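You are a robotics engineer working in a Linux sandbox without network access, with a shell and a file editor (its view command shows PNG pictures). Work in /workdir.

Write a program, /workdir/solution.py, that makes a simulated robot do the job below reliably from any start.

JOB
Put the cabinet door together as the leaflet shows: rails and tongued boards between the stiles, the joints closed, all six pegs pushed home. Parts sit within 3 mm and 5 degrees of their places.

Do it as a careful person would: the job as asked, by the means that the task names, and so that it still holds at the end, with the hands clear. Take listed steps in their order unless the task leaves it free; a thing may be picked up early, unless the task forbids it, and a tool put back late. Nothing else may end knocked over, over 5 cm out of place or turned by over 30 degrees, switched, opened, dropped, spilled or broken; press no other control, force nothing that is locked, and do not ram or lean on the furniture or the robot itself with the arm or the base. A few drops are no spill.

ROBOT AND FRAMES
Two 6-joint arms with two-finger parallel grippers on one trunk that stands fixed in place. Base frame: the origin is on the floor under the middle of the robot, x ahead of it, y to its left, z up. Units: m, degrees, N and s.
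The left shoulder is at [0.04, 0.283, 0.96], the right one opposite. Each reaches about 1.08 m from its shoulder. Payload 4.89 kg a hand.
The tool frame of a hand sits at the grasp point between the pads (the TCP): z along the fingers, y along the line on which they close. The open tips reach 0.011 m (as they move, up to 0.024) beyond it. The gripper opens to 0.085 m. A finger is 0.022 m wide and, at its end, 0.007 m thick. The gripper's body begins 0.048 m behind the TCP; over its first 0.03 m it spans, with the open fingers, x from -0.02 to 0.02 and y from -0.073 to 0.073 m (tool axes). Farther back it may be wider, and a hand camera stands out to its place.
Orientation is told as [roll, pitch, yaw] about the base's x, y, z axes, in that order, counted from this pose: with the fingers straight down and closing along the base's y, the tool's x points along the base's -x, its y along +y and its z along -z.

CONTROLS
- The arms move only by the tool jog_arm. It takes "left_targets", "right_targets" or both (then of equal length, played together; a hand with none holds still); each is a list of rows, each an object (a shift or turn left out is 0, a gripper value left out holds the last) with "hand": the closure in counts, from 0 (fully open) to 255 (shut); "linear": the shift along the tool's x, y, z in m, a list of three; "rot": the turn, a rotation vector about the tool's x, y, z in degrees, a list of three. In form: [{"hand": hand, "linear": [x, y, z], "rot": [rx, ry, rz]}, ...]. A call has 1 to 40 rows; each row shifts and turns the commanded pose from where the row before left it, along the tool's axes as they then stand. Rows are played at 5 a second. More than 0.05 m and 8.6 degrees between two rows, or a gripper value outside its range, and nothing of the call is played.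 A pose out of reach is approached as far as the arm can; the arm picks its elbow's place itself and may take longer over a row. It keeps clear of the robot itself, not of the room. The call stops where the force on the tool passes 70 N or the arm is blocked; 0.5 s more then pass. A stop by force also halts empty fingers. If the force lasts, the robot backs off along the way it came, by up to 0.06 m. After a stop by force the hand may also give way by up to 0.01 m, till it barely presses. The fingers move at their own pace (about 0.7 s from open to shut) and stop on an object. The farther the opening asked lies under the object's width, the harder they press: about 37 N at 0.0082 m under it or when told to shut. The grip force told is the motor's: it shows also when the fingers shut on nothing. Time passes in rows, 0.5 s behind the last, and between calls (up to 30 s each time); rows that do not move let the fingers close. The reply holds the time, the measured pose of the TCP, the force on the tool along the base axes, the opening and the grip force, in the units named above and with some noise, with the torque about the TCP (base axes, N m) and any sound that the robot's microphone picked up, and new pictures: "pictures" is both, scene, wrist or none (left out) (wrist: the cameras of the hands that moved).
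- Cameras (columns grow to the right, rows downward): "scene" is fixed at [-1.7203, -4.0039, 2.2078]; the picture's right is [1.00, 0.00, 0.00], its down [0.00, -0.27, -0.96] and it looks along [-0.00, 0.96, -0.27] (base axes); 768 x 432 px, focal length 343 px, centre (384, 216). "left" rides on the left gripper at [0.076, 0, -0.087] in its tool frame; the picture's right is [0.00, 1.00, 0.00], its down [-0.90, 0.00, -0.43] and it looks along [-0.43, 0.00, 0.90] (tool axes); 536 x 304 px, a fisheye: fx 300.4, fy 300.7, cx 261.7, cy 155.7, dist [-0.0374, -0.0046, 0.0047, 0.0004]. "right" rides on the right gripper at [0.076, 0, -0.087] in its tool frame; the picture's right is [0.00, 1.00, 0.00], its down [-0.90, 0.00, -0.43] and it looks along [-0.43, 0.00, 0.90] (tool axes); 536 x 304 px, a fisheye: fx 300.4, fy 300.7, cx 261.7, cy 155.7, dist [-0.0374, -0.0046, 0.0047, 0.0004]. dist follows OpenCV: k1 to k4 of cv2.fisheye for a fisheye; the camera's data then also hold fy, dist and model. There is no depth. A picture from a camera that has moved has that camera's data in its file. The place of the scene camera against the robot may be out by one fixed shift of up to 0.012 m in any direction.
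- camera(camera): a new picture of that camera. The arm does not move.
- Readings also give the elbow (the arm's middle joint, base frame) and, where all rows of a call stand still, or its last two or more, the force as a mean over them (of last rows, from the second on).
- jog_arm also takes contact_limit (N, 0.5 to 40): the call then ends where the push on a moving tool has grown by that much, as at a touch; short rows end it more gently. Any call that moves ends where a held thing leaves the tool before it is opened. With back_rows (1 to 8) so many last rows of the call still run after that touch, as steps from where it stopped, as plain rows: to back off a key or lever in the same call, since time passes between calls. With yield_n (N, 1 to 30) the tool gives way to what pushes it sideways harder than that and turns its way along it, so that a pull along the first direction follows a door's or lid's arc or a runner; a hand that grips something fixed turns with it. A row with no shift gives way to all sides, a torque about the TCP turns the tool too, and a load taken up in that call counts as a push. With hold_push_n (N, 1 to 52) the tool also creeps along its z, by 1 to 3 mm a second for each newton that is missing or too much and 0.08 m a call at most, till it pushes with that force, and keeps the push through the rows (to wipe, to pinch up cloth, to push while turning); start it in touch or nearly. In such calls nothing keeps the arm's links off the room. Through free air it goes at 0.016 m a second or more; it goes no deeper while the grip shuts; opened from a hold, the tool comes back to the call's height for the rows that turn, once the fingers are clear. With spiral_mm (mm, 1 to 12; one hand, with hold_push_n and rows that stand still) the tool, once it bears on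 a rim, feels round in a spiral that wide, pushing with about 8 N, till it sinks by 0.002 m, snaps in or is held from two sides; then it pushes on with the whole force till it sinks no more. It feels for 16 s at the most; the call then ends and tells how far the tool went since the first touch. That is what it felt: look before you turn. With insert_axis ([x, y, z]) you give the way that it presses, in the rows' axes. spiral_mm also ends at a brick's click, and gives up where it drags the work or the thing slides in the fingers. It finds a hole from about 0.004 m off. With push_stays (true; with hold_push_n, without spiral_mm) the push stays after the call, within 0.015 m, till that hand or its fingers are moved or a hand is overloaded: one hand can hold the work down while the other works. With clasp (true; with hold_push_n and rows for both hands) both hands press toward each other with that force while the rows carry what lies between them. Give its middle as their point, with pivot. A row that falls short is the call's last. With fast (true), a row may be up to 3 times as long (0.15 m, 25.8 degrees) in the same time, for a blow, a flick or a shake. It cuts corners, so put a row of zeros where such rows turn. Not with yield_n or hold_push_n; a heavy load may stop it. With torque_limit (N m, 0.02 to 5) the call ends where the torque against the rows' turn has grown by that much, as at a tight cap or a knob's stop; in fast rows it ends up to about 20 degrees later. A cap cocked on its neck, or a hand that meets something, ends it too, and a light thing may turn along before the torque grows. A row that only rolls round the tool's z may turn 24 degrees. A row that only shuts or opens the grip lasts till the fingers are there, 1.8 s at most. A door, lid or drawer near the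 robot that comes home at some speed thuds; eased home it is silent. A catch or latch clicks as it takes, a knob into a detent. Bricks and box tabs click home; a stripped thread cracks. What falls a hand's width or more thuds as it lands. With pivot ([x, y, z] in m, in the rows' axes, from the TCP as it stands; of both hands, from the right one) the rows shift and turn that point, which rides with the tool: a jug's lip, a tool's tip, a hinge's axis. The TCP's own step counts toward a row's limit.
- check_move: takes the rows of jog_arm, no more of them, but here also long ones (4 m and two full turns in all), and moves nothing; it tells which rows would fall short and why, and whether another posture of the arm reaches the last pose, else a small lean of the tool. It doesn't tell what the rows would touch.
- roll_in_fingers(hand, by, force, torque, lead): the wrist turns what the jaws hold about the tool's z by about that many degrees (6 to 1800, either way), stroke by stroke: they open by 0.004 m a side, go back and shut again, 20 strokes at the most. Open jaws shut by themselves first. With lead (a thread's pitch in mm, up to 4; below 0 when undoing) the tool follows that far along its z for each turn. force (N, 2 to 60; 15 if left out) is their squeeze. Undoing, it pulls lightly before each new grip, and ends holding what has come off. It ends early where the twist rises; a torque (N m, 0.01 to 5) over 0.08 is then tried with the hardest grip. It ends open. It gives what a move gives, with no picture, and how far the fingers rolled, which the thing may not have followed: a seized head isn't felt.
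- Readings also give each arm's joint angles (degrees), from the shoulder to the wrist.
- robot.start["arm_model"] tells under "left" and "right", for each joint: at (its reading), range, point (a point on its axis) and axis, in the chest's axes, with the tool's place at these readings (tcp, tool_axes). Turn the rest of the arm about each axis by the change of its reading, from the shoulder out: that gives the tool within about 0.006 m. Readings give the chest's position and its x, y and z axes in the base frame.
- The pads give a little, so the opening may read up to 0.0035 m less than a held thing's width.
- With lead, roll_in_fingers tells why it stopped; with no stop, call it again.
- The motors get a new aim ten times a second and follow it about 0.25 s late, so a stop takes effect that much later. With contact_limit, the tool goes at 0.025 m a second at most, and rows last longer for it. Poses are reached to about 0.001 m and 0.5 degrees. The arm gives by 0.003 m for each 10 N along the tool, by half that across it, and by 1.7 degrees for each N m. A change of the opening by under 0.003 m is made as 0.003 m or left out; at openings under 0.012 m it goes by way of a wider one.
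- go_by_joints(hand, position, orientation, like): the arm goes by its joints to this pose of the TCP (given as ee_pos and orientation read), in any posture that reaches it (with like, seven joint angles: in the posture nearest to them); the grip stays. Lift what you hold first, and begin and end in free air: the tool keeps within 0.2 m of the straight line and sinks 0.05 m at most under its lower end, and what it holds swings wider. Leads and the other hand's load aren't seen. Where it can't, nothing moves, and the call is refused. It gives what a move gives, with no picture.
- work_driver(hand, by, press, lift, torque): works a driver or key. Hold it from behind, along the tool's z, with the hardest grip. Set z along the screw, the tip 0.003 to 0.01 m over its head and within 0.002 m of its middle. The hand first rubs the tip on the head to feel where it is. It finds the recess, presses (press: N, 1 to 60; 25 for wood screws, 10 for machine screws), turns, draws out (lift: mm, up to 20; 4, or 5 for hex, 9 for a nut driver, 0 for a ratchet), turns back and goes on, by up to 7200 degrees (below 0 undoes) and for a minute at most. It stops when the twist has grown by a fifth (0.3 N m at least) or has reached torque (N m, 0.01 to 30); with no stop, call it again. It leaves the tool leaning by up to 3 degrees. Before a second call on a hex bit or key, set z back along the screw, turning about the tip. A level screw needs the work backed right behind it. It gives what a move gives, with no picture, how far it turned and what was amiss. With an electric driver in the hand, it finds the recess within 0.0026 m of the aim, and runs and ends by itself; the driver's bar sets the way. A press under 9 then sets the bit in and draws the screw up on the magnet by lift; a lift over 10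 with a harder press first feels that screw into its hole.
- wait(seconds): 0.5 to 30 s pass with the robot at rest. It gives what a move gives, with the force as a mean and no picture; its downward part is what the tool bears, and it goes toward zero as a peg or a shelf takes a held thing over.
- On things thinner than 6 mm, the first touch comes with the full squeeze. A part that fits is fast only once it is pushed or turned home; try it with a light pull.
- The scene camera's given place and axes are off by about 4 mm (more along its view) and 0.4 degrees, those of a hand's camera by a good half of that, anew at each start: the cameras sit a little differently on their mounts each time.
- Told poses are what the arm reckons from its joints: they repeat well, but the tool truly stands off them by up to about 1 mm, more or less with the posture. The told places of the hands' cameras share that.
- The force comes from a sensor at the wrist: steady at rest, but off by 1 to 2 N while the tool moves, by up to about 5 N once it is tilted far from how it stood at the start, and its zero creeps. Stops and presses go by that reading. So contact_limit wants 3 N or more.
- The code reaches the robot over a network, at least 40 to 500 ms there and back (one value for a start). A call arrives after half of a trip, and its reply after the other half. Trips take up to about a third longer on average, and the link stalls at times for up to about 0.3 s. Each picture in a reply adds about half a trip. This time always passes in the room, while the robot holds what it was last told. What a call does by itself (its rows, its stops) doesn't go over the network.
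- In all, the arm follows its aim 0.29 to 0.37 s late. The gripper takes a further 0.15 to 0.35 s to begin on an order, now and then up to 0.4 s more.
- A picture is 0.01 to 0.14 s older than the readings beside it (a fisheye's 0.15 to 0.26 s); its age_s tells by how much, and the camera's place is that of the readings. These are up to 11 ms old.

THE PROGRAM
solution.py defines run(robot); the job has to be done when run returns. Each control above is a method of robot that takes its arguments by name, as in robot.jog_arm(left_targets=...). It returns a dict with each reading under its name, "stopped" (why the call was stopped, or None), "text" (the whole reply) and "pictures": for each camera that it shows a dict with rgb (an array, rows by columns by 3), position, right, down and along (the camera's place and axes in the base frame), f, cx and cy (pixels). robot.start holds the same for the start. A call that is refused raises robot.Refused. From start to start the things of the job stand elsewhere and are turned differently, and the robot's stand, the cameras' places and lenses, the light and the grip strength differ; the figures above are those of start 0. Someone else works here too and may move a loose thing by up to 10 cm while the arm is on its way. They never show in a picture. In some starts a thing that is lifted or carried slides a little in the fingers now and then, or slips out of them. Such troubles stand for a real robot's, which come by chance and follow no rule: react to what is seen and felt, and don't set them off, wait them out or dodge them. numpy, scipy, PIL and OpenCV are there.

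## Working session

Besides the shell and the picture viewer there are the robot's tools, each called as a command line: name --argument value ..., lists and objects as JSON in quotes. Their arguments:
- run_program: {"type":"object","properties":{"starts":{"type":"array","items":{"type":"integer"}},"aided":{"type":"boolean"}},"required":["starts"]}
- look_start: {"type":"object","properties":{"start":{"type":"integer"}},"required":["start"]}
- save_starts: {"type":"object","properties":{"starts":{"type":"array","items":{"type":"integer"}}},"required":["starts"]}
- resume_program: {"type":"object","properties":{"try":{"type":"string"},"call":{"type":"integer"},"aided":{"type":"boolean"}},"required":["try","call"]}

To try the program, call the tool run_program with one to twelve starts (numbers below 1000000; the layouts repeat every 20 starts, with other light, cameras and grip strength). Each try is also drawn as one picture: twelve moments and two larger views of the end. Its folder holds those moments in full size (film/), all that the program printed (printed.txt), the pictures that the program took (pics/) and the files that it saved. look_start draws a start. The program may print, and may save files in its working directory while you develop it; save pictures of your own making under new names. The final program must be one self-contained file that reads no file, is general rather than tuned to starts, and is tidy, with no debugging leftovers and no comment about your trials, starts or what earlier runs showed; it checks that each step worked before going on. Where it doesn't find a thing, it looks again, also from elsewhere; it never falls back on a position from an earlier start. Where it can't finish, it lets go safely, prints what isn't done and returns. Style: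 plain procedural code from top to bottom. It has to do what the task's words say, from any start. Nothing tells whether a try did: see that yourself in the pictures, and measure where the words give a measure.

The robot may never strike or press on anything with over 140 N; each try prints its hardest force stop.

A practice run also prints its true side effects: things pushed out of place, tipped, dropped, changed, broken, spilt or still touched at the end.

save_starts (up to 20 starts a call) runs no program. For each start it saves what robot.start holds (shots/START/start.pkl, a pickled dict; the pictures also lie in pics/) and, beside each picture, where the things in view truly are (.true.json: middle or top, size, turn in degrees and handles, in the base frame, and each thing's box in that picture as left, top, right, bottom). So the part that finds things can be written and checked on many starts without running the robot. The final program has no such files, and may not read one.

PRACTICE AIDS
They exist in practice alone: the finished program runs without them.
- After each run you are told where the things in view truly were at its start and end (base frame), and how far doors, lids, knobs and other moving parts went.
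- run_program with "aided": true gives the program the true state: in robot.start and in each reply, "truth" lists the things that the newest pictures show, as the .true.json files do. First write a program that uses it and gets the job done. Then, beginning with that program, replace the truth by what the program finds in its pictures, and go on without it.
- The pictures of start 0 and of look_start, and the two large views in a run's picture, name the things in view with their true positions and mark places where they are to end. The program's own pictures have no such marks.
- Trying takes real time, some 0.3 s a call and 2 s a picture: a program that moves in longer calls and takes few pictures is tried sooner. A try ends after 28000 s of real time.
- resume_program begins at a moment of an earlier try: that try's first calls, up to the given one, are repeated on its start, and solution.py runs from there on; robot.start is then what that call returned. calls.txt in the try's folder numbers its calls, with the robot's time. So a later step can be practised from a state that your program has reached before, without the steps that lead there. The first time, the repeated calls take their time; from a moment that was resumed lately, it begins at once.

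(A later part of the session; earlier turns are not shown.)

```bash
cd /workdir && cat src/20_vision.py src/40_find.py
```

```text
# ---------------------------------------------------------------- pictures

# Weights of the colours: wood is lighter than the bench, and yellower, which shows also in the hand's own shadow.
WOOD_LIGHT, WOOD_TINT = np.float32([0.35, 0.85, -0.2]), np.float32([-0.3, 1, -0.7])


def make_view(picture, hand, frame, width):
    """A hand camera's picture with all that the fitting needs."""
    rgb = picture["rgb"].astype(np.float32)
    u, _, v = np.linalg.svd([picture["right"], picture["down"], picture["along"]])
    view = SimpleNamespace(hand=hand, rgb=rgb, light=cv2.GaussianBlur(np.maximum(rgb @ WOOD_LIGHT, 0), (0, 0), 0.6),
                           told_position=np.array(picture["position"]), told_axes=u @ v, dist=picture["dist"],
                           focal=np.array([picture["f"], picture["fy"]]), centre=np.array([picture["cx"], picture["cy"]]))
    view.tint = np.log(cv2.GaussianBlur(rgb, (0, 0), 1.3) + 12) @ WOOD_TINT
    correct_view(view)
    hidden = np.zeros(rgb.shape[:2], np.uint8)
    for box in finger_boxes(width):
        pixels = project(view, transform(frame, box_corners(box)))
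        cv2.fillConvexPoly(hidden, cv2.convexHull(np.round(pixels).astype(np.int32)), 1)
    view.clear = 1 - cv2.dilate(hidden, np.ones((13, 13), np.uint8))
    view.clear[:2] = view.clear[-2:] = view.clear[:, :2] = view.clear[:, -2:] = 0
    return view


def correct_view(view):
    """Applies the measured error of the camera's mount: a shift and a turn in its own axes."""
    mount = S.mount[view.hand]
    view.position = view.told_position + mount[:3] @ view.told_axes
    view.axes = Rotation.from_rotvec(mount[3:]).as_matrix().T @ view.told_axes


def project(view, points):
    local = (points - view.position) @ view.axes.T
    radius = np.hypot(local[..., 0], local[..., 1]) + 1e-12
    angle = np.minimum(np.arctan2(radius, local[..., 2]), 1.5)
    k, square = view.dist, angle ** 2
    bent = angle * (1 + square * (k[0] + square * (k[1] + square * (k[2] + square * k[3]))))
    return local[..., :2] * (bent / radius)[..., None] * view.focal + view.centre


def sample(image, pixels, order=1):
    return map_coordinates(image, [pixels[..., 1], pixels[..., 0]], order=order, mode="nearest")


def in_sight(view, points, parts=()):
    """Which points are in the picture and hidden neither by the fingers nor by these parts."""
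    seen = sample(view.clear, project(view, points), 0) > 0
    for part in parts:
        start = to_local(part.pose, points)
        ray = to_local(part.pose, view.position) - start
        ray[np.abs(ray) < 1e-9] = 1e-9
        for low, high in part.boxes:
            a, b = (np.array(low) - start) / ray, (np.array(high) - start) / ray
            enter, leave = np.minimum(a, b).max(-1), np.maximum(a, b).min(-1)
            seen &= (leave < np.maximum(enter, 0.004)) | (enter > 1)
    return seen


def visible_outline(view, part, others):
    """The points and normals of a part's outline at which a view should show an edge."""
    points, normals = to_world(part.pose, part.points), part.normals @ placement(part.pose)[1].T
    keep = in_sight(view, points) & (view.position[2] - S.bench > 0.35 * np.linalg.norm(points - view.position, axis=1))
    points, normals = points[keep], normals[keep]
    near = [p for p in others if p is not part and np.linalg.norm(p.pose[:2] - part.pose[:2]) < 0.4]
    keep = ~touches([] if propped(part) else near, points, normals)
    for out in (-0.003, 0, 0.003):
        keep &= in_sight(view, points + out * normals + 0.0003 * UP, near + [part])
    return points[keep], normals[keep]


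def find_edges(view, points, normals, reach):
    """Looks for edges within reach of these outline points.

    Gives how far each edge is off (pixels), how that changes as the point moves,
    and whether an edge was found at all.
    """
    pixels = project(view, points)
    slopes = np.stack([(project(view, points + 1e-5 * axis) - pixels) / 1e-5 for axis in np.eye(3)], -1)
    along = np.einsum("nij,nj->ni", slopes, np.cross(UP, normals))
    across = along[:, ::-1] * [1, -1] / np.linalg.norm(along, axis=1, keepdims=True)
    scale = np.einsum("ni,nij,nj->n", across, slopes, normals)
    across *= np.sign(scale)[:, None]
    limit = np.clip(np.abs(scale) * reach, 1.5, 14)
    steps = np.arange(-34, 35) * 0.5
    light, tint = (sample(image, pixels[:, None] + steps[:, None] * across[:, None]) for image in (view.light, view.tint))
    light_falls, tint_falls = (-2 * gaussian_filter1d(profile, 1.2, axis=1, order=1) for profile in (light, tint))
    skyline = (np.sum((view.position - points) * normals, 1) < 0.01) & (light.min(1) > 0.15 * light.max(1))
    falls = np.maximum(light_falls, 0) + 6 * skyline[:, None] * tint_falls * (light + 26)
    peaks = (falls >= np.roll(falls, 1, 1)) & (falls > np.roll(falls, -1, 1)) & (np.abs(steps) <= limit[:, None])
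    best = np.argmax(falls * peaks * (1 - 0.5 * (steps / limit[:, None]) ** 2), axis=1).clip(1, len(steps) - 2)
    rows = np.arange(len(points))
    before, peak, after = (falls[rows, best + i] for i in (-1, 0, 1))
    offsets = steps[best] + 0.25 * (before - after) / np.minimum(before - 2 * peak + after, -1e-6)
    found = peaks[rows, best] & (peak > (0.038 + 0.017 * skyline) * (light[rows, best] + 26))
    return offsets, np.einsum("ni,nij->nj", across, slopes), found


def fit(views, parts, others=(), calibrate=False, reaches=(0.007, 0.004, 0.002, 0.002)):
    """Moves the parts' poses onto the edges in the pictures.

    With calibrate, the errors of the camera mounts are fitted as well.
    """
    columns = np.cumsum([0] + [len(part.pose) for part in parts] + [6, 6])
    stiffness = np.concatenate([[1e5, 1e5, 1e3, 1e5, 1e3, 1e2][:len(part.pose)] for part in parts] + [np.full(12, 1e6)])
    for reach in reaches:
        blocks = []
        for view, (i, part) in itertools.product(views, enumerate(parts)):
            points, normals = visible_outline(view, part, [*parts, *others])
            offsets, slopes, found = find_edges(view, points, normals, reach)
            points, offsets, slopes = points[found], offsets[found], slopes[found]
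            origin, axes = placement(part.pose)
            rows, turning = np.zeros((len(points), columns[-1])), np.cross(points - origin, slopes)
            effects = [slopes[:, :2], turning[:, 2], slopes[:, 2], turning @ heading(part.pose[2] + np.pi / 2), turning @ axes[:, 0]]
            rows[:, columns[i]:columns[i + 1]] = np.column_stack(effects)[:, :len(part.pose)]
            if calibrate:
                k = columns[len(parts) + HANDS.index(view.hand)]
                rows[:, k:k + 3] = -slopes @ view.axes.T
                rows[:, k + 3:k + 6] = -np.cross(points - view.position, slopes) @ view.axes.T
            blocks.append((rows, offsets))
        rows, offsets = (np.concatenate(block) for block in zip(*blocks))
        pull, step = np.zeros(columns[-1]), np.zeros(columns[-1])
        if calibrate:
            pull[-12:] = -np.concatenate([S.mount[hand] for hand in HANDS])
        for spread in np.geomspace(reach * 700, 0.4, 5):
            weighted = rows.T / (1 + ((offsets - rows @ step) / spread) ** 2)
            step = np.linalg.solve(weighted @ rows + np.diag(stiffness), weighted @ offsets + stiffness * pull)
        for i, part in enumerate(parts):
            part.pose = part.pose + step[columns[i]:columns[i + 1]]
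        if calibrate:
            for hand, change in zip(HANDS, step[-12:].reshape(2, 6)):
                S.mount[hand] = S.mount[hand] + change
            for view in views:
                correct_view(view)


def match(views, part, others):
    """How well the pictures bear out a part's pose, along and across it (0 to 1), and how much of it they show."""
    hits, totals, most = np.zeros(2), np.zeros(2), 0
    for view in views:
        points, normals = visible_outline(view, part, others)
        offsets, slopes, found = find_edges(view, points, normals, 0.002)
        near = np.abs(offsets) < np.maximum(1.0, 0.0014 * np.abs(np.sum(slopes * normals, 1)))
        way = np.abs(normals @ turn(part.pose[2]))[:, :2] > 0.7
        hits, totals, most = hits + way[found & near].sum(0), totals + way.sum(0), max(most, len(points))
    shares = [hit / total for hit, total in zip(hits, totals) if total >= 8]
    return min(shares, default=0.0), most / len(part.points) * (len(shares) == 2)


def shade(views, part, spots):
    """How bright spots on a part are against its top, or NaN where no view shows them."""
    points = to_world(part.pose, np.reshape(spots, (-1, 3)))
    top = to_world(part.pose, part.points - 0.004 * part.normals)
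    shades = np.full(len(points), np.nan)
    for view in sorted(views, key=lambda v: -np.linalg.norm(v.position[:2] - part.pose[:2])):
        shown = top[in_sight(view, top)]
        if len(shown) > 20:
            light = sample(view.light, project(view, points)) / np.median(sample(view.light, project(view, shown)))
            shades = np.where(in_sight(view, points), light, shades)
    return shades


def plane_grid(centre, half, step, height):
    ticks = np.arange(-half, half, step)
    return np.stack(np.broadcast_arrays(centre[0] + ticks[None], centre[1] + ticks[:, None], S.bench + height), -1)


def rectified(view, image, grid):
    """A picture laid onto a level grid, and how much each cell counts."""
    u, v = np.moveaxis(project(view, grid).astype(np.float32), -1, 0)
    clear = cv2.remap(view.clear, u, v, cv2.INTER_NEAREST)
    distance = np.linalg.norm(grid - view.position, axis=-1)
    weight = cv2.erode(clear, np.ones((5, 5), np.uint8)) * ((view.position[2] - grid[..., 2]) / distance ** 2) ** 4
    return cv2.remap(image, u, v, cv2.INTER_LINEAR, borderMode=cv2.BORDER_REPLICATE), weight.astype(np.float32)


def mosaic(views, grid):
    """The logarithm of the colours on a level grid, or NaN where no view shows it."""
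    colours, total = np.zeros(grid.shape), np.zeros(grid.shape[:2])
    for view in views:
        image, weight = rectified(view, np.log(view.rgb + 10), grid)
        colours, total = colours + image * weight[..., None] ** 2, total + weight ** 2
    return colours / np.where(total > 0, total, np.nan)[..., None]


def likely_poses(views, part, centre, radius, count):
    """The poses around a place at which the outline of a part best matches the pictures."""
    step, size = 0.0025, np.linalg.norm(part.points[:, :2], axis=1).max()
    grid = plane_grid(centre, radius + size, step, SIZE[part.kind][2] - 0.002)
    slopes, total = np.zeros((2, *grid.shape[:2]), np.float32), np.zeros(grid.shape[:2], np.float32)
    for view in views:
        image, weight = rectified(view, np.log(view.light + 10), grid)
        slope = np.array(np.gradient(cv2.GaussianBlur(image, (0, 0), 0.8))[::-1])
        slopes += weight * slope / np.sqrt((slope ** 2).sum(0) + 0.06 ** 2)
        total += weight
    slopes = [cv2.GaussianBlur(slope / (total + 1e-9), (0, 0), 0.7) for slope in slopes]
    half, lopsided = int(size / step) + 4, abs(part.points[:, 1].mean()) > 0.005
    score, best_yaw = np.full(total.shape, -1, np.float32), np.zeros(total.shape)
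    for yaw in np.arange(0, np.pi * (1 + lopsided), 0.006 / size):
        cells = np.round(part.points @ turn(yaw).T / step).astype(int) + half
        likeness = 0
        for axis, slope in enumerate(slopes):
            kernel = np.zeros((2 * half + 1, 2 * half + 1), np.float32)
            np.add.at(kernel, (cells[:, 1], cells[:, 0]), -(part.normals @ turn(yaw).T)[:, axis] / len(cells))
            likeness = likeness + cv2.filter2D(slope, -1, kernel, borderType=cv2.BORDER_CONSTANT)
        best_yaw[likeness > score] = yaw
        score = np.maximum(score, likeness)
    score[(np.linalg.norm(grid[..., :2] - centre[:2], axis=-1) > radius) | covered(known_parts(part), grid)] = -1
    poses = []
    while len(poses) < count and score.max() > 0.15:
        cell = np.unravel_index(score.argmax(), score.shape)
        poses.append(np.array([*grid[cell][:2], best_yaw[cell]]))
        score[np.linalg.norm(grid[..., :2] - grid[cell][:2], axis=-1) < 0.02] = -1
    return poses


# ---------------------------------------------------------------- finding the parts

CLEAR_SIGHT = np.array([-np.sin(15 * DEGREE), 0, np.cos(15 * DEGREE)])
GOOD_MATCH, FAIR_MATCH, POOR_MATCH = 0.6, 0.42, 0.2


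def take_view(hand):
    picture = S.robot.camera(camera=hand)["pictures"][hand]
    return make_view(picture, hand, tool_pose(hand), opening(hand))


def viewpoint(point, height, hands=HANDS, swivel=0.0, least_lean=0):
    """The hand and the most upright pose from which a camera at this height has a clear sight of a point."""
    heights = height_map(S.parts)
    hands = sorted(hands, key=lambda hand: np.linalg.norm(point - ARM_BASE[hand]))
    for lean, hand in itertools.product(np.arange(least_lean, 45, 8) * DEGREE, hands):
        frame = leaning_frame(S.ahead + swivel, lean, bearing(point - ARM_BASE[hand]))
        ray = frame[:3, :3] @ CLEAR_SIGHT
        frame[:3, 3] = point + ray * height / ray[2] - frame[:3, :3] @ CAMERA
        if slack(hand, frame) > 0.01 and clearance(frame, hand_points(OPEN), heights) > 0.02:
            return hand, frame
    return None


def views_of(point, height, **how):
    """A view of a point on the bench as a list, which is empty where no arm gets there."""
    found = viewpoint(point, height, **how)
    if not found:
        return []
    travel(*found)
    return [take_view(found[0])]


def plausible(views, part):
    """Whether the part could lie at its pose, and a stile has or lacks the knob there as it should."""
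    if covered(known_parts(part), to_world(part.pose, part.points - 0.008 * part.normals)).mean() > 0.3:
        return False
    if not part.kind.endswith("stile"):
        return True
    shades = shade(views, part, [KNOB, (-KNOB[0], -KNOB[1], KNOB[2])])
    return shades[0] < 0.6 if part.kind == "knobbed stile" else np.all(shades > 0.6)


def search(views, centre, radius, least=GOOD_MATCH):
    """Looks for all lost parts in these views, the long ones first."""
    for kind in SIZE:
        lost = [part for part in parts_of(kind) if part.lost]
        if not lost:
            continue
        finds = []
        for pose, flip in itertools.product(likely_poses(views, lost[0], centre, radius, len(lost) + 4),
                                            (0, np.pi) if kind.endswith("stile") else (0,)):
            trial = Part(kind, pose + [0, 0, flip], lost[0].boxes, lost[0].points, lost[0].normals)
            fit(views, [trial], known_parts())
            share, shown = match(views, trial, known_parts())
            if share > least and shown > 0.5:
                finds.append((share, trial))
        for _, trial in sorted(finds, key=lambda find: -find[0]):
            if lost and plausible(views, trial):
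                part = min(lost, key=lambda p: np.linalg.norm(p.pose[:2] - trial.pose[:2]))
                part.pose, part.lost = trial.pose, False
                lost.remove(part)


def update(views, parts, focus=None):
    """Refits those of the parts that these views show well. Those that are not where they were count as lost."""
    for part in sorted((p for p in parts if not p.lost), key=lambda p: p is not focus):
        before, least = part.pose, 0.12 if part is focus else 0.35
        if any(len(visible_outline(view, part, known_parts())[0]) > least * len(part.points) for view in views):
            fit(views, [part], known_parts(part))
            share, shown = match(views, part, known_parts())
            if share < FAIR_MATCH:
                part.pose, part.lost = before, shown > 0.5 or part is focus
        elif part is focus:
            part.lost = True


def sweep(sides):
    """Views of the near and the far half of the bench, at these distances to the left of the kit's middle."""
    views = []
    for i, side in enumerate(sides):
        for depth, lean in ((-0.13, -12), (0.14, 8))[::(-1) ** i]:
            views += views_of(S.middle + turn(S.ahead) @ [depth, side, 0], 0.4, least_lean=lean)
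    return views


def find_lost():
    """Looks again for the lost parts: where they last lay, then from other sides, then all over the bench."""
    for swivel, height in ((0, 0.32), (50 * DEGREE, 0.28), (-50 * DEGREE, 0.36)):
        for part in S.parts:
            views = views_of(centre_of(part), height, swivel=swivel) if part.lost else []
            if views:
                update(views, S.parts)
                search(views, centre_of(part), 0.2)
    if any(part.lost for part in S.parts):
        views = sweep((0.3, 0.1, -0.1, -0.3))
        update(views, S.parts)
        search(views, S.middle, 0.65)
    for part in S.parts:
        if part.lost:
            raise Trouble(f"a {part.kind} is not to be found")


def find_edge(views):
    """The bench's near edge: the bearing of its inward normal, and its distance from the robot."""
    corners = np.concatenate([corners_of(part) for part in known_parts()])
    step, middle = 0.003, corners.mean(0)
    grid = plane_grid(middle, 0.6, step, 0)
    colours, best = mosaic(views, grid), (0, S.ahead, (corners @ heading(S.ahead)).min())
    for ahead in S.ahead + np.arange(-25, 25, 0.5) * DEGREE:
        inward, along = heading(ahead), heading(ahead + np.pi / 2)
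        depths = (corners @ inward).min() + np.arange(-0.18, 0.006, step)
        points = depths[:, None, None] * inward + (middle @ along + np.arange(-0.35, 0.35, 0.01))[:, None] * along
        rows = np.stack([sample(colours[..., c], (points - grid[0, 0])[..., :2] / step) for c in range(3)], -1)
        contrast = np.median(np.nan_to_num(np.linalg.norm(rows[2:] - rows[:-2], axis=-1)), axis=1)
        best = max(best, (contrast.max(), ahead, depths[contrast.argmax() + 1]))
    return best[1:]


def map_bench(views):
    """Notes where parts may be laid down, and where the leaflet and other strange things stand."""
    S.ahead, S.edge = find_edge(views)
    origin, step = [0, 0, S.ahead], 0.005
    S.hub = to_world(origin, [S.edge + 0.03, to_local(origin, S.middle)[1], 0])
    corners = to_local(origin, np.concatenate([corners_of(part) for part in known_parts()]))
    (_, right, _), (far, left, _) = corners.min(0), corners.max(0)
    grid = plane_grid(S.middle, 0.75, step, 0)
    depth, side, _ = np.moveaxis(to_local(origin, grid), -1, 0)
    light = np.nan_to_num(mosaic(views, grid)[..., 1:].mean(-1))
    bare = (depth > S.edge + 0.04) & (cv2.dilate(covered(known_parts(), grid).astype(np.uint8), np.ones((11, 11))) == 0)
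    usual = np.median(light[bare & (depth < far) & (side > right) & (side < left)])
    for _ in range(13):
        if abs(np.median(light[(depth > S.edge + 0.02) & (depth < far) & (np.abs(side - right + 0.015) < step)]) - usual) < 0.4:
            right -= 0.01
    S.off_bench = np.ones(MAP_SHAPE, np.uint8)
    paint(S.off_bench, to_world(origin, box_corners(((S.edge - 0.005, right, 0), (far + 0.04, left + 0.02, 0)))), 0)
    bright = cv2.morphologyEx((bare & (light > usual + 0.45)).astype(np.uint8), cv2.MORPH_CLOSE, np.ones((9, 9)))
    bright = cv2.morphologyEx(bright, cv2.MORPH_OPEN, np.ones((5, 5)))
    count, labels = cv2.connectedComponents(cv2.dilate(bright, np.ones((9, 9))))
    for label in range(1, count):
        paint(S.obstacles, grid[labels * bright == label], TALL)
    S.obstacles = cv2.dilate(S.obstacles, np.ones((11, 11)))


def feel_bench():
    """Measures the bench's height by touching a free spot with the shut fingers."""
    hand = min(HANDS, key=lambda h: np.linalg.norm(S.middle - ARM_BASE[h]))
    spots = plane_grid(S.middle, 0.2, 0.02, 0).reshape(-1, 3)
    for spot in sorted(spots, key=lambda point: np.linalg.norm(point - S.hub - 0.1 * heading(S.ahead))):
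        frame = tool_frame(spot + finger_reach(SHUT) * UP, S.ahead)
        on_bench = not S.off_bench[map_cells(spot + box_corners(post(0, 0, 0.03, 0)))].any()
        if on_bench and slack(hand, frame) > 0.03 and not covered(S.parts, spot + box_points(post(0, 0, 0.035, 0), 0.01)).any():
            travel(hand, shifted(frame, 0.07 * UP), SHUT)
            if touch_down(hand, frame):
                height = S.aim[hand][2, 3] - finger_reach(SHUT)
                S.bench = height if abs(height - S.bench) < 0.008 else S.bench
            go(hand, shifted(frame, 0.07 * UP))
            return


def look_here(hand, part):
    """Refits a part, and what else is in sight, from where the hand stands."""
    view = take_view(hand)
    update([view], S.parts, part)
    if part.lost:
        raise Trouble(f"the {part.kind} is not where it was")
    return view


def survey():
    """Finds the parts and the bench, and measures how the cameras sit on the hands."""
    views = sweep([0.0])
    search(views, S.middle, 0.45, least=0.1)
    stiles = [centre_of(part) for part in known_parts() if part.kind.endswith("stile")]
    if stiles:
        S.ahead, _ = find_edge(views)
        S.middle = to_world([0, 0, S.ahead], [0.82, np.mean(stiles, 0) @ heading(S.ahead + np.pi / 2), 0])
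    views += sweep([0.26]) + sweep([-0.12, -0.32])
    search(views, S.middle, 0.65, least=0.1)
    if not known_parts():
        raise Trouble("no part of the door is in sight")
    fit(views, known_parts(), calibrate=True, reaches=(0.007, 0.005, 0.004, 0.003, 0.002))
    for part in known_parts():
        part.lost = part.kind.endswith("stile") or match(views, part, known_parts())[0] < GOOD_MATCH
    search(views, S.middle, 0.65)
    find_lost()
    map_bench(views)
    for hand in HANDS[::-1]:
        for swivel, height in ((85, 0.21), (0, 0.19), (-85, 0.21)):
            views += views_of(centre_of(parts_of("knobbed stile")[0]), height, hands=[hand], swivel=swivel * DEGREE)
    feel_bench()
    fit(views, S.parts, calibrate=True, reaches=(0.004, 0.003, 0.002, 0.002))
```

```bash
cd /workdir && cat src/30_route.py src/50_handle.py
```

```text
# ---------------------------------------------------------------- ways through the air

HOVER = 0.075
MAP_CORNER, MAP_SHAPE, TALL = np.array([-0.6, -1.4]), (2200, 2800), 255


def map_cells(points):
    """The cells, a millimetre wide, of the maps of the room."""
    cells = np.clip((points[..., :2] - MAP_CORNER) * 1000, 0, np.array(MAP_SHAPE) - 1).astype(np.int32)
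    return cells[..., 0], cells[..., 1]


def paint(room, points, value):
    x, y = map_cells(points)
    cv2.fillConvexPoly(room, cv2.convexHull(np.stack([y, x], -1)), value)


def height_map(parts):
    """How high (mm) these parts, and the things that don't belong to the job, stand on the bench."""
    heights = S.obstacles.copy()
    solids = [to_world(part.pose, box_corners(grown(box, 0.001, 0.001))) for part in parts for box in part.boxes]
    for corners in sorted(solids, key=lambda solid: solid[:, 2].max()):
        paint(heights, corners, round((corners[:, 2].max() - S.bench) * 1000))
    return heights


def clearance(frames, points, heights):
    """How far the lowest of these points of the tool stays above the things on the bench."""
    world = transform(frames, points)
    return (world[..., 2] - S.bench - heights[map_cells(world)] / 1000).min(-1)


def route(hand, start, end, points, heights, gap=0.025):
    """Poses that lead up, across with a gap over all things, and down; None if there is no such way.

    Where the straight way is barred, the tool makes its turn nearer to its arm.
    """
    middle = (start[:3, 3] + end[:3, 3]) / 2
    inward = [S.hub - middle] + [(home(hand)[:3, 3] - middle) * share for share in (0.3, 0.6)]
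    detours = [[make_frame(middle + way * [1, 1, 0], frame[:3, :3]) for frame in (start, end)] for way in inward]
    for detour in [[]] + detours:
        corners = [start, *detour, end]
        across = np.array([start] + [f for a, b in zip(corners, corners[1:]) for f in line(hand, a, b, 0.015)])
        level = (across[:, 2, 3] - clearance(across, points, heights)).max() + gap
        corners = [start] + [shifted(frame, max(level - frame[2, 3], 0) * UP) for frame in corners] + [end]
        frames = []
        for a, b in zip(corners, corners[1:]):
            if not np.allclose(a, b):
                frames += line(hand, a, b) + [b]
        frames.append(end)
        if level < S.bench + 0.2 and slack(hand, np.array(frames)).min() > min(slack(hand, start), 0) - 0.004:
            return frames
    return None


def home(hand):
    """Where a hand waits, out of the other's way."""
    x, y, _ = ARM_BASE[hand] + turn(S.ahead) @ [0.42, -0.05 * SIDE[hand], 0]
    return tool_frame([x, y, S.bench + 0.26], S.ahead)


def way_to(hand, target):
    stand_back(hand)
    held = S.held[hand]
    points, heights = (held.points, height_map(parts_but(held.part))) if held else (hand_points(OPEN), height_map(S.parts))
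    frames = route(hand, S.aim[hand], target, points, heights)
    if frames is None:
        raise Trouble(f"there is no way for the {hand} hand")
    return frames


def follow(hand, frames, width):
    held = S.held[hand]
    arrived = move(hand, frames, None if held else width)
    if held and not holds(hand):
        raise Trouble(f"the {held.part.kind} slipped out of the fingers")
    if not arrived:
        raise Trouble(f"the {hand} hand did not get through")
    refine_aim(hand)


def travel(hand, target, width=OPEN, alone=True):
    """Takes a hand through the air, with what it holds. The other one goes home first, unless both work together and have room."""
    frames, other = way_to(hand, target), [S.aim[OTHER[hand]]]
    if alone or arm_gap(hand, frames, other) < min(arm_gap(hand, [S.aim[hand]], other), 0.003):
        park(OTHER[hand])
    follow(hand, frames + [target], width)


def stand_back(hand):
    """If the hand stands at the door, it makes up for what it has given way, and then comes off."""
    if S.backing and S.backing.hand == hand:
        frame, clear, S.backing = S.backing.frame, shifted(S.backing.frame, S.backing.retreat), None
        move(hand, line(hand, S.aim[hand], frame, 0.003) + [frame, frame, clear, clear]
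             + line(hand, clear, shifted(clear, HOVER * UP), 0.025))


def park(hand):
    if np.linalg.norm((S.aim[hand] - home(hand))[:3, 3]) > 0.03:
        follow(hand, way_to(hand, home(hand)), OPEN)


# ---------------------------------------------------------------- moving loose parts

TIP_GAP = 0.0035
CARRY_GRIPS = {"rail": (0, -0.02, 0.02, -0.04, 0.04), "board": (0, -0.02, 0.02, -0.04, 0.04),
               "plain stile": (0, -0.018, 0.018, -0.035, 0.035), "knobbed stile": (0.005, -0.015, 0.025, -0.03)}


def footprint(kind, along=0.0, across=0.0):
    length, width, _ = SIZE[kind]
    return grown(((-length / 2, -width / 2, 0), (length / 2, width / 2, 0)), along, across)


def elbow_room(kind, pose):
    """Points all over the place that a part and the fingers at it take up."""
    return to_world(pose, box_points(footprint(kind, 0.012, 0.026), 0.008))


def reaches(hand, frames):
    """Whether the hand gets to these poses, and to the places above them from which it comes."""
    return (slack(hand, frames) > 0) & (slack(hand, shifted(frames, HOVER * UP)) > 0)


@functools.lru_cache
def grasps_of(kind, offsets):
    """Poses of the tool, in a part's frame, that take it across its width, and how awkward each is."""
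    frames, costs, width = [], [], SIZE[kind][1]
    for offset, lean, yaw in itertools.product(offsets, np.array([0, 8, -8, 16, -16, 24, -24, 32, -32]) * DEGREE, (0, np.pi)):
        frame = tool_frame(np.zeros(3), yaw, lean)
        tip_height = TIP_GAP + FINGER_HALF * abs(np.sin(lean))
        frame[:3, 3] = [offset, 0, 0.013] + frame[:3, 2] * ((0.013 - tip_height) / np.cos(lean) - finger_reach(width))
        frames.append(frame)
        costs.append(abs(offset - offsets[0]) / 0.025 + abs(lean) / (10 * DEGREE))
    alone, frames = new_part(kind, (0, 0, 0)), np.array(frames)
    free = clearance(part_frame(alone.pose) @ frames, hand_points(width + 0.014), height_map([alone])) > 0.002
    return frames[free], np.array(costs)[free]


def openings_at(hand, kind, pose, grasps, heights):
    """For each grasp, the opening with which the hand gets at a part in this pose, or 0."""
    frames = part_frame(pose) @ grasps
    fits, widths = reaches(hand, frames), np.zeros(len(frames))
    fits[fits] = clearance(shifted(frames[fits], HOVER * UP), hand_points(OPEN), heights) > 0
    for width in SIZE[kind][1] + np.array([0.009, 0.015, 0.024]):
        fits[fits] = clearance(frames[fits], hand_points(width), heights) > 0.002
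        widths[fits] = width
    return widths


def best_grasp(part, start, goals, heights, hands=HANDS, offsets=None, known=None):
    """The handiest grasp that serves both at the start and at one of the goals, or None.

    known holds the openings at poses that have been tried before.
    """
    grasps, costs = grasps_of(part.kind, offsets or CARRY_GRIPS[part.kind])
    best, known = None, {} if known is None else known
    for hand, goal in itertools.product(hands, goals):
        for pose in (start, goal):
            if (hand, *pose) not in known:
                known[(hand, *pose)] = openings_at(hand, part.kind, pose, grasps, heights)
            if not known[(hand, *pose)].any():
                break
        else:
            total = costs.copy()
            for pose in (start, goal):
                frames, widths = part_frame(pose) @ grasps, known[(hand, *pose)]
                total += np.where(widths > 0, 50 * (SIZE[part.kind][1] + 0.024 - widths), np.inf)
                total += 0.3 * np.abs(posture(hand, frames)[3]) - 30 * np.minimum(slack(hand, frames), 0.03)
            i = total.argmin()
            if total[i] < (best.cost if best else np.inf):
                best = SimpleNamespace(hand=hand, grasp=grasps[i], goal=np.array(goal), cost=total[i], action=carry,
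                                       widths=(known[(hand, *start)][i], known[(hand, *goal)][i]))
    return best


def best_drag(part, goal, heights):
    """A way to draw a part along the bench with a finger tip on its top, or None."""
    if abs(wrap(goal[2] - part.pose[2])) > 1e-6:
        return None
    shift = np.array([*(goal[:2] - part.pose[:2]), 0])
    steps = np.linspace(0, 1, int(np.linalg.norm(shift) / 0.015) + 2)[:, None] * shift
    swept = to_world(part.pose, box_points(footprint(part.kind), 0.012)) + steps[1:, None]
    if heights[map_cells(swept)].any():
        return None
    top, own = to_world(part.pose, [0, 0, SIZE[part.kind][2]]), height_map([part])
    for lean, hand, swivel in itertools.product(np.array([0, 15, 25, 35, 42, 48]) * DEGREE, HANDS, (0, np.pi / 2, -np.pi / 2)):
        toward = bearing(top - ARM_BASE[hand])
        frame = leaning_frame(toward + swivel, lean, toward)
        points = transform(frame, hand_points(SHUT))
        frame[:3, 3] = top - points[points[:, 2] < points[:, 2].min() + 0.001].mean(0)
        frames = shifted(np.repeat([frame], len(steps), 0), steps)
        if (reaches(hand, frames).all() and clearance(frame, hand_points(SHUT), own) > -0.002
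                and clearance(frames, hand_points(SHUT), heights).min() > 0.004):
            return SimpleNamespace(hand=hand, frame=shifted(frame, -top), goal=np.array(goal), action=drag)
    return None


def hover_over(part, hand, frame, alone=True):
    """Brings the hand over the pose at which it is to meet a part, and checks that the part still lies there."""
    before = part.pose
    travel(hand, shifted(frame, HOVER * UP), alone=alone)
    view = look_here(hand, part)
    moved = relative(before, part.pose)
    if np.hypot(*moved[:2]) > 0.008 or abs(moved[2]) > 4 * DEGREE:
        raise Trouble(f"the {part.kind} has moved")
    return view


def close_in(hand, frame, width):
    """Lowers the fingers to a pose beside a part; backs off if they land on something."""
    set_fingers(hand, width)
    if not go(hand, frame, 0.005, contact_limit=7):
        go(hand, shifted(frame, HOVER * UP))
        raise Trouble("the fingers landed on something")


def let_go(hand, width):
    set_fingers(hand, width)
    S.held[hand] = None
    go(hand, shifted(S.aim[hand], HOVER * UP), 0.02)


def grip(part, plan, alone=True):
    """Takes hold of a part where it lies, and sees how it sits in the fingers."""
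    hand, width = plan.hand, SIZE[part.kind][1]
    hover_over(part, hand, part_frame(part.pose) @ plan.grasp, alone)
    close_in(hand, part_frame(part.pose) @ plan.grasp, plan.widths[0])
    set_fingers(hand, SHUT)
    views = [take_view(hand)]
    fit(views, [part], known_parts(part), reaches=(0.003, 0.002))
    if not -0.004 < opening(hand) - width < 0.002 or match(views, part, known_parts())[0] < POOR_MATCH:
        part.lost = True
        let_go(hand, plan.widths[0])
        raise Trouble(f"the {part.kind} is not in the fingers as it should be")
    pose = tool_pose(hand)
    pose[2, 3] = S.aim[hand][2, 3]
    take_hold(hand, part, np.linalg.inv(part_frame(part.pose)) @ pose)


def lay_down(hand, pose, width):
    """Carries the held part to a pose and lets go of it, unless it lands on something. Tells whether it did let go."""
    part, target = S.held[hand].part, part_frame(pose) @ S.held[hand].grasp
    travel(hand, shifted(target, 0.025 * UP))
    go(hand, target, 0.003, contact_limit=9)
    if S.aim[hand][2, 3] - target[2, 3] > 0.008 and holds(hand):
        return False
    part.pose = pose
    let_go(hand, width)
    set_fingers(hand, OPEN)
    look_here(hand, part)
    return True


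def carry(part, plan):
    """Lifts a part and lays it down at the plan's goal. If something is in the way there, it goes back."""
    grip(part, plan)
    if not lay_down(plan.hand, plan.goal, plan.widths[1]):
        lay_down(plan.hand, part.pose, plan.widths[0])
        S.scene = to_world(plan.goal, [0, 0, 0])
        raise Trouble(f"something lies where the {part.kind} should go")


def pose_in_hand(hand):
    frame = tool_pose(hand) @ np.linalg.inv(S.held[hand].grasp)
    return np.array([*frame[:2, 3], bearing(frame[:3, 0])])


def drag(part, plan):
    """Draws a part along the bench with a finger tip on its top."""
    hand, lift = plan.hand, SIZE[part.kind][2] * UP
    hover_over(part, hand, shifted(plan.frame, centre_of(part) + lift))
    set_fingers(hand, SHUT)
    if not touch_down(hand, shifted(plan.frame, centre_of(part) + lift)):
        part.lost = True
        raise Trouble(f"the finger missed the {part.kind}")
    pressed = shifted(S.aim[hand], -0.002 * UP)
    drawn = shifted(pressed, [*(plan.goal[:2] - part.pose[:2]), 0])
    move(hand, [pressed] + line(hand, pressed, drawn, 0.008))
    part.pose = plan.goal
    go(hand, shifted(S.aim[hand], HOVER * UP), 0.02)
    set_fingers(hand, OPEN)
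    look_here(hand, part)


def spots_for(part, barred, goal_yaw):
    """Poses at which a part would lie on the bench, with a margin to the barred cells of the map."""
    depths, sides = np.meshgrid(np.arange(-0.3, 0.3, 0.01), np.arange(-0.6, 0.6, 0.025))
    grid = S.middle + np.stack([depths, sides, 0 * sides], -1).reshape(-1, 3) @ turn(S.ahead).T
    barred = (barred > 0) | (S.off_bench > 0)
    grid, outline, spots = grid[~barred[map_cells(grid)]], box_points(footprint(part.kind, 0.012, 0.016), 0.02), []
    for yaw in (part.pose[2], *(goal_yaw + np.arange(12) * np.pi / 6)):
        free = ~barred[map_cells(grid[:, None] + outline @ turn(yaw).T)].any(1)
        spots += [(x, y, yaw) for x, y, _ in grid[free]]
    return np.reshape(spots, (-1, 3))


def remoteness(spots):
    """How far these spots lie beyond the easy reach of the nearer arm."""
    distance = np.min([np.linalg.norm(spots[..., :2] - ARM_BASE[hand][:2], axis=-1) for hand in HANDS], axis=0)
    return np.maximum(distance - 0.86, 0)


def staging_move(part, goals, heights, known):
    """A move to a spot from which the part can be carried to a goal, or else to one within easier reach."""
    spots = spots_for(part, heights, goals[0][2])
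    away = np.linalg.norm(spots[:, :2] - part.pose[:2], axis=1)
    costs = away + 0.5 * np.linalg.norm(spots[:, :2] - goals[0][:2], axis=1) + 3 * remoteness(spots)
    if not best_grasp(part, part.pose, [part.pose], heights, known=known):
        costs[spots[:, 2] != part.pose[2]] = np.inf
    spots = [spots[i] for i in np.argsort(costs)[:1500] if costs[i] < np.inf and away[i] > 0.015]
    for direct, spot in itertools.product((True, False), spots):
        if best_grasp(part, spot, goals if direct else [spot], heights, known=known):
            plan = best_grasp(part, part.pose, [spot], heights, known=known) or best_drag(part, spot, heights)
            if plan:
                return plan
    return None


def set_aside(part, place):
    """Moves a loose part off a place, to where it stays out of the way for longest."""
    heights, goal_yaw = height_map(parts_but(part)), S.site[2] + (np.pi if part.kind.endswith("stile") else np.pi / 2)
    barred, needed = heights.copy(), np.zeros(MAP_SHAPE, np.uint8)
    paint(barred, place, TALL)
    for urgency, (kind, seat) in enumerate([step for step in S.steps if step[0] != "knobbed stile"][::-1]):
        for out in (0, FEEDS[kind].start):
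            paint(needed, elbow_room(kind, compose(S.site, np.add(seat, (0, out, 0)))), 8 + urgency)
    spots, outline, known = spots_for(part, barred, goal_yaw), box_points(footprint(part.kind, 0.005, 0.005), 0.025), {}
    costs = np.array([0.06 * needed[map_cells(to_world(spot, outline))].max() for spot in spots])
    costs += 0.5 * np.linalg.norm(spots[:, :2] - part.pose[:2], axis=1) + 2 * remoteness(spots)
    costs += 0.03 * np.abs(wrap(spots[:, 2] - goal_yaw))
    for spot in spots[np.argsort(costs)]:
        plan = best_grasp(part, part.pose, [spot], heights, known=known) or best_drag(part, spot, heights)
        if plan:
            return plan.action(part, plan)
    raise Trouble(f"no room to set the {part.kind} aside")


def bring(part, goals):
    """Lays a part down at one of these poses, which all take up the same place, after clearing that place."""
    place = elbow_room(part.kind, goals[0])
    for other in parts_but(part, S.door, *parts_of("peg block")):
        if covered([other], place).any():
            set_aside(other, place)
    for _ in range(4):
        heights, known = height_map(parts_but(part)), {}
        plan = best_grasp(part, part.pose, goals, heights, known=known)
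        if plan:
            return carry(part, plan)
        plan = staging_move(part, goals, heights, known)
        if not plan:
            break
        plan.action(part, plan)
    raise Trouble(f"no way to bring the {part.kind} to its place")
```

```bash
cd /workdir && cat src/60_fit.py
```

```text
# ---------------------------------------------------------------- joining the parts

# Where the parts belong, in the frame of the plain stile.
SEATS = {
    "rail": [(x, 0.082, np.pi / 2) for x in JOINTS],
    "board": [(x, 0.082, np.pi / 2) for x in (0.100, 0.048, -0.100, -0.048)],
    "knobbed stile": [(0, 0.164, np.pi)],
}
# start: how far out from its seat a part is laid down. gate: how far out it is when it catches on a corner.
# end: how far out the fingers let go of it. grips: where they hold it. face, top: how far from its middle and
# how high the face is that is then pressed. width, force: the opening and the push for that.
# sag: how far the hand bears down for each newton, against riding up. play: how far aside the other hand may stand.
FEEDS = {
    "rail": SimpleNamespace(start=0.040, gate=0.027, end=0.0, grips=(0.04, -0.04, 0.025, -0.025),
                            face=0.090, top=TENON_TOP, width=0.013, force=52, sag=0.00011, play=0.03),
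    "board": SimpleNamespace(start=0.144, gate=0.120, end=0.070, grips=(0.04, -0.04),
                             face=0.068, top=TENON_TIP, width=0.020, force=38, sag=0.00011, play=0.09),
    "knobbed stile": SimpleNamespace(start=0.040, gate=0.027, end=0.012, grips=(-0.036, 0.036, -0.05),
                                     face=0.022, top=0.022, width=0.016, force=52, sag=0.00019, play=0.03),
}
BACKING_WIDTH, SPREAD_WIDTH = 0.07, 0.034
GIVE = 0.0007  # m for each newton, of both arms together


def choose_site():
    """Picks the plain stile's place along the bench's near edge: clear of the peg block and handy for both arms."""
    yard = Part("yard", np.zeros(3), [((-0.199, -0.05, 0), (0.199, 0.23, 0))], None, None)
    outlines = [(part, to_world(part.pose, part.points)) for part in S.parts if not part.kind.endswith("stile")]
    best = np.inf, None
    for side in np.arange(-0.25, 0.25, 0.005):
        yard.pose = compose([*S.hub[:2], S.ahead - np.pi / 2], (side, 0.005, 0))
        cost = max(np.linalg.norm(centre_of(yard) - ARM_BASE[hand]) for hand in HANDS)
        cost += sum(1 if part.kind == "peg block" else 0.02 for part, points in outlines if covered([yard], points).any())
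        best = min(best, (cost, tuple(yard.pose)))
    S.site = np.array(best[1])
    S.hub = to_world(S.site, [0, 0.06, 0])


def lay_stile():
    off = relative(S.site, S.door.pose)
    if np.hypot(*off[:2]) > 0.006 or abs(off[2]) > 2 * DEGREE:
        bring(S.door, [S.site])


def outward():
    """The direction from the plain stile toward the knobbed one."""
    return heading(S.door.pose[2] + np.pi / 2)


def seat_poses(kind, seat, side=0.0, out=0.0):
    """The poses of a part that stands so far off its seat; rails and boards fit either way round."""
    flips = (0,) if kind.endswith("stile") else (0, np.pi)
    return [compose(S.door.pose, np.add(seat, (side, out, flip))) for flip in flips]


def seat_pose(part, seat, side=0.0, out=0.0):
    return min(seat_poses(part.kind, seat, side, out), key=lambda pose: abs(wrap(pose[2] - part.pose[2])))


def seat_error(part, seat):
    """How far a part stands from its seat: along the stile, out from it, and in its turn."""
    error = relative(S.door.pose, part.pose) - seat
    error[2] = wrap(error[2], 2 * np.pi if part.kind.endswith("stile") else np.pi)
    return error


def in_line(part, seat):
    """Whether a part lies on the way along which it slides into its seat."""
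    side, out, turned = seat_error(part, seat)
    return abs(side) < 0.008 and -0.005 < out < FEEDS[part.kind].start + 0.007 and abs(turned) < 5 * DEGREE


def pressing_hand(x):
    """The hand that works on the far side of the door at this place along the stile."""
    return min(HANDS, key=lambda hand: np.linalg.norm(to_world(S.door.pose, [x, 0.2, 0]) - ARM_BASE[hand]))


def most_upright(hand, frames):
    """The first of these poses that the hand reaches with ease, or else the one that it reaches best."""
    return max(frames, key=lambda f: min(slack(hand, f), slack(hand, shifted(f, HOVER * UP)), 0.01))


def finger_pose(x, face, lean, width, top=None):
    """The tool's pose at which its finger tips just touch the back of the plain stile,
    or, from the far side, a face of this height."""
    frame = tool_frame(np.zeros(3), np.pi / 2, lean)
    height = TIP_GAP + FINGER_HALF * np.sin(lean)
    if top is None:
        y = face - FINGER_HALF * np.cos(lean)
    else:
        y = face + FINGER_HALF / np.cos(lean) + (top - height) * np.tan(lean)
    frame[:3, 3] = [x, y, height] - frame[:3, 2] * finger_reach(width)
    return part_frame(S.door.pose) @ frame


def backing_pose(hand, x, offset, play, busy):
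    """Where a hand can stand at the plain stile, at most play away from x, while the other works at the busy poses.

    The offset counts from the stile's back. If the hand stands well already, it stays.
    """
    busy, options = [*busy, *shifted(busy, HOVER * UP)], []
    for shift, lean in itertools.product(np.arange(0, play + 0.001, 0.015) * SIDE[hand], (27, 34, 20, 12, 41)):
        frame = shifted(finger_pose(np.clip(x - shift, -0.132, 0.132), -0.022, lean * DEGREE, BACKING_WIDTH), offset)
        frames = np.array([frame, shifted(frame, HOVER * UP - 0.008 * outward())])
        room = min(arm_gap(hand, frames, busy), slack(hand, frames).min(), 0.012)
        stays = bool(S.backing) and np.abs(frame - S.backing.frame).max() < 0.007 and room > 0.002
        options.append((stays, room, frame))
    return max(options, key=lambda option: option[:2])[::2]


def take_positions(hand, busy, width, x, play, lead=-0.001, on_top=False):
    """Brings one hand over the first of the poses at which it is to work, and the other one to the plain stile.

    That one stands behind the stile and pushes it forward by lead, or else holds it down from above.
    """
    offset, retreat = (0.04 * outward() + 0.011 * UP, 0.015 * UP) if on_top else (lead * outward(), -(0.009 + lead) * outward())
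    backer = OTHER[hand]
    stays, frame = backing_pose(backer, x, offset, play, busy)
    if not stays:
        stand_back(backer)
    travel(hand, shifted(busy[0], HOVER * UP), width, alone=False)
    if not S.backing:
        travel(backer, shifted(frame, retreat + HOVER * UP), BACKING_WIDTH, alone=False)
        close_in(backer, shifted(frame, retreat), BACKING_WIDTH)
    S.backing = SimpleNamespace(hand=backer, frame=frame, retreat=retreat)
    go(backer, frame, 0.004)


def relocate(views, part, poses):
    """Fits a part from where it should be, then from other poses, and keeps the one that the views bear out best."""
    trials, before = [], part.pose
    for part.pose in poses:
        fit(views, [part], known_parts(part))
        share = match(views, part, known_parts())[0]
        if share > (GOOD_MATCH if trials else FAIR_MATCH):
            trials.append((share, tuple(part.pose)))
        trials.append((0, tuple(before)))
        if share > 0.75:
            break
    share, pose = max(trials)
    part.pose, part.lost = np.array(pose), share == 0


def relocate_door(views):
    relocate(views, S.door, [compose(S.door.pose, (x, y, 0)) for x in (0, -0.007, 0.007) for y in (0, -0.007, 0.007)])
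    if S.door.lost:
        raise Trouble("the door is not where it was")


def inspect(part, seat):
    """Looks at a part and the door together, so that they are measured against each other."""
    out, offset = seat_error(part, seat)[1], relative(S.door.pose, part.pose)
    views = views_of(to_world(S.door.pose, [seat[0], 0.07 + out / 2, 0]), 0.24, hands=[pressing_hand(seat[0])])
    relocate_door(views)
    shifts = sorted(np.arange(0, FEEDS[part.kind].start + 0.01, 0.007) - out, key=abs)
    relocate(views, part, [compose(S.door.pose, offset + [0, shift, 0]) for shift in shifts])
    if part.lost:
        raise Trouble(f"the {part.kind} is not where it was")
    update(views, parts_but(part, S.door))


def widen_gap(hand, seat):
    """Spreads the fingers between an outer board and the middle rail, at both ends, so that the inner board finds room."""
    frames = [finger_pose(seat[0] + 0.0005 * np.sign(seat[0]), 0.115, lean * DEGREE, SPREAD_WIDTH, 0.01) for lean in (0, 8, 16, 24)]
    far = most_upright(hand, shifted(frames, 0.004 * UP))
    near = shifted(far, -0.07 * outward())
    travel(hand, shifted(near, HOVER * UP), 0.014)
    close_in(hand, near, 0.014)
    for width, onward in ((SPREAD_WIDTH - 0.002, far), (SPREAD_WIDTH, shifted(far, HOVER * UP))):
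        set_fingers(hand, width)
        set_fingers(hand, 0.02)
        go(hand, onward, 0.012)


def slide(hand, seat, offsets, sag=0.0, **options):
    """Slides the held part through these offsets (side, out) from its seat, and tells the push that it then meets."""
    held, frames, before = S.held[hand], [S.aim[hand]], tool_force(hand)
    for offset in offsets:
        corner = shifted(part_frame(seat_pose(held.part, seat, *offset)) @ held.grasp, -sag * UP)
        frames += [frames[-1]] + line(hand, frames[-1], corner, 0.004)
    arrived = move(hand, frames[2:], **options)
    held.part.pose = pose_in_hand(hand)
    return (tool_force(hand) - before) @ outward() if arrived else np.inf


def thread_board(hand, seat):
    """Leads a board past the corners of its neighbours, and tells whether that worked.

    The outer board of a bay passes with room to spare and is then laid against its rail. The inner one feels for its gap.
    """
    way, outer = FEEDS["board"], np.sign(seat[0]) / 1000
    if abs(seat[0]) > 0.07:
        path = [(-3 * outer, way.start), (-3 * outer, way.gate - 0.006), (1.5 * outer, way.gate - 0.008), (outer, way.end)]
        return slide(hand, seat, path, contact_limit=15) < 10
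    for side in outer * np.array([0, 0.9, -0.9, 1.8, -1.8]):
        slide(hand, seat, [(side, way.gate + 0.012)], contact_limit=10)
        if slide(hand, seat, [(side, way.gate - 0.01)]) < 4.5:
            return slide(hand, seat, [(side, way.end)], contact_limit=15) < 10
    return False


def take_for_sliding(part, seat, out, on_top=False):
    """Grips a part that is to slide until it stands so far out from its seat, with the other hand at the door."""
    hand, way, goal = pressing_hand(seat[0]), FEEDS[part.kind], seat_pose(part, seat, 0, out)
    grips = tuple(g for g in way.grips if g * heading(goal[2]) @ outward() > -0.01)
    plan = best_grasp(part, part.pose, [goal], height_map(parts_but(part, S.door)), [hand], grips)
    if not plan:
        raise Trouble(f"no grasp to slide the {part.kind}")
    busy = [part_frame(pose) @ plan.grasp for pose in (part.pose, goal)]
    take_positions(hand, busy, OPEN, to_local(S.door.pose, busy[1][:3, 3])[0], way.play, on_top=on_top)
    door, plan.widths = S.door.pose, np.minimum(plan.widths, SIZE[part.kind][1] + 0.015)
    grip(part, plan, alone=False)
    S.door.pose = door
    return hand


def feed(part, seat, side):
    """Slides a part that lies in front of its seat toward it, and tells whether it is ready to be pressed home."""
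    way, ready = FEEDS[part.kind], True
    hand = take_for_sliding(part, seat, way.end)
    if part.kind == "board":
        ready = thread_board(hand, seat)
    else:
        slide(hand, seat, [(side, way.start - 0.002), (side, way.end)], 0.0008, contact_limit=25)
    side, out, _ = seat_error(part, seat)
    caught = not ready and out > way.gate - 0.014
    if caught:
        slide(hand, seat, [(side, way.start)], contact_limit=15)
    let_go(hand, SIZE[part.kind][1] + 0.007)
    if caught and abs(seat[0]) < 0.07:
        widen_gap(hand, seat)
    return ready


def draw_back(part, seat):
    """Pulls a part that has caught on its way in back to where it started."""
    start = FEEDS[part.kind].start
    hand = take_for_sliding(part, seat, start, on_top=True)
    slide(hand, seat, [(seat_error(part, seat)[0], start + 0.005), (0, start)])
    let_go(hand, SIZE[part.kind][1] + 0.007)


def press(part, seat, x, out, force):
    """Pushes a part that stands at most so far out toward its seat, against the other hand, until the push has this force.

    The other hand first makes up for what the door has given way so far. A firm push also sets the part square.
    """
    hand, way = pressing_hand(x), FEEDS[part.kind]
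    lead = np.clip(0.002 - relative(S.site, compose(S.door.pose, (x, 0, 0)))[1], 0, 0.004)
    face = seat[1] + way.face + out + lead + 0.007
    start = most_upright(hand, [finger_pose(x, face, lean * DEGREE, way.width, way.top) for lean in (0, 8, 16, 24, 30)])
    take_positions(hand, [start, shifted(start, -(out + 0.007) * outward())], way.width, x, way.play, lead)
    close_in(hand, start, way.width)
    idle, push, depth, arrived = tool_force(hand), 0, 0, True
    while arrived and push < force - 4 and depth < out + 0.015 + GIVE * force:
        depth += min(GIVE * (force - push), 0.022)
        sag = way.sag * min(push + 12, force)
        arrived = go(hand, shifted(start, -depth * outward() - sag * UP), 0.0045)
        push = max((tool_force(hand) - idle) @ outward(), 0)
    free = shifted(S.aim[hand], (0.007 + GIVE * push) * outward())
    free[2, 3] = start[2, 3]
    move(hand, line(hand, S.aim[hand], free, 0.006) + [free] + line(hand, free, shifted(free, HOVER * UP), 0.025))
    part.pose = seat_pose(part, seat)


def square_rails():
    """Presses again on any rail whose free tenon has been pushed aside."""
    for _ in range(5):
        views = views_of(to_world(S.door.pose, [0, 0.075, 0]), 0.24)
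        relocate_door(views)
        stile = new_part("plain stile", S.door.pose)
        rails = [new_part("rail", compose(S.door.pose, seat)) for seat in SEATS["rail"]]
        fit(views, [stile], rails, reaches=(0.003, 0.002, 0.002))
        fit(views, rails, [stile], reaches=(0.005, 0.004, 0.003, 0.002))
        errors = [relative(stile.pose, rail.pose) - seat for rail, seat in zip(rails, SEATS["rail"])]
        offsets = [side - TENON_HOLE * turned for side, _, turned in errors]
        worst = np.abs(offsets).argmax()
        if abs(offsets[worst]) < 0.0012:
            return
        press(rails[worst], SEATS["rail"][worst], JOINTS[worst] + offsets[worst], 0.001, 56)


def join(part, seat):
    """From now on the part counts as a piece of the door."""
    door = S.door
    part.pose = compose(door.pose, seat)
    points, normals = to_local(door.pose, to_world(part.pose, part.points)), part.normals @ turn(seat[2]).T
    own, new = (~touches([other], to_world(body.pose, body.points), body.normals @ turn(body.pose[2]).T)
                for body, other in ((door, part), (part, door)))
    if part.kind.endswith("stile"):
        new[-16 * len(JOINTS):] = True
    door.points = np.concatenate([door.points[own], points[new]])
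    door.normals = np.concatenate([door.normals[own], normals[new]])
    for box in part.boxes:
        corners = to_local(door.pose, to_world(part.pose, box_corners(box)))
        door.boxes.append((corners.min(0), corners.max(0)))
    S.parts.remove(part)


def fit_part(kind, seat):
    """Brings the nearest part of a kind into a seat, and sees that it is home and square.

    The knobbed stile has three joints, and if a push on its middle is not enough, it is walked in end by end.
    """
    way, sides, force, at_end = FEEDS[kind], itertools.cycle((0, 0.0012, -0.0012)), 48, False
    front = to_world(S.door.pose, [seat[0], seat[1] + way.start / 2, 0])
    part = min(parts_of(kind), key=lambda p: np.linalg.norm(centre_of(p) - front))
    for _ in range(20):
        if in_line(part, seat):
            inspect(part, seat)
        _, out, turned = seat_error(part, seat)
        joints = np.array(JOINTS[::2] if kind == "knobbed stile" else seat[:1])
        gaps = out + (joints - seat[0]) * turned
        if not in_line(part, seat):
            bring(part, seat_poses(kind, seat, -0.003 * np.sign(seat[0]) * (abs(seat[0]) == 0.1), way.start))
        elif out > way.start - 0.007:
            if feed(part, seat, next(sides)):
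                press(part, seat, seat[0], 0.003 + (way.end if kind == "board" else way.gate), way.force)
        elif gaps.max() > way.gate - 0.002:
            draw_back(part, seat)
        elif gaps.max() > 0.0008 or kind == "rail" and abs(turned) > 0.5 * DEGREE:
            at_end = kind == "knobbed stile" and (gaps.max() > 0.003 or not at_end)
            force = min(force + 2, 60)
            press(part, seat, 0.88 * joints[gaps.argmax()] if at_end else seat[0], max(gaps.max(), 0), force)
        else:
            return join(part, seat)
    raise Trouble(f"the {kind} does not go home")
```

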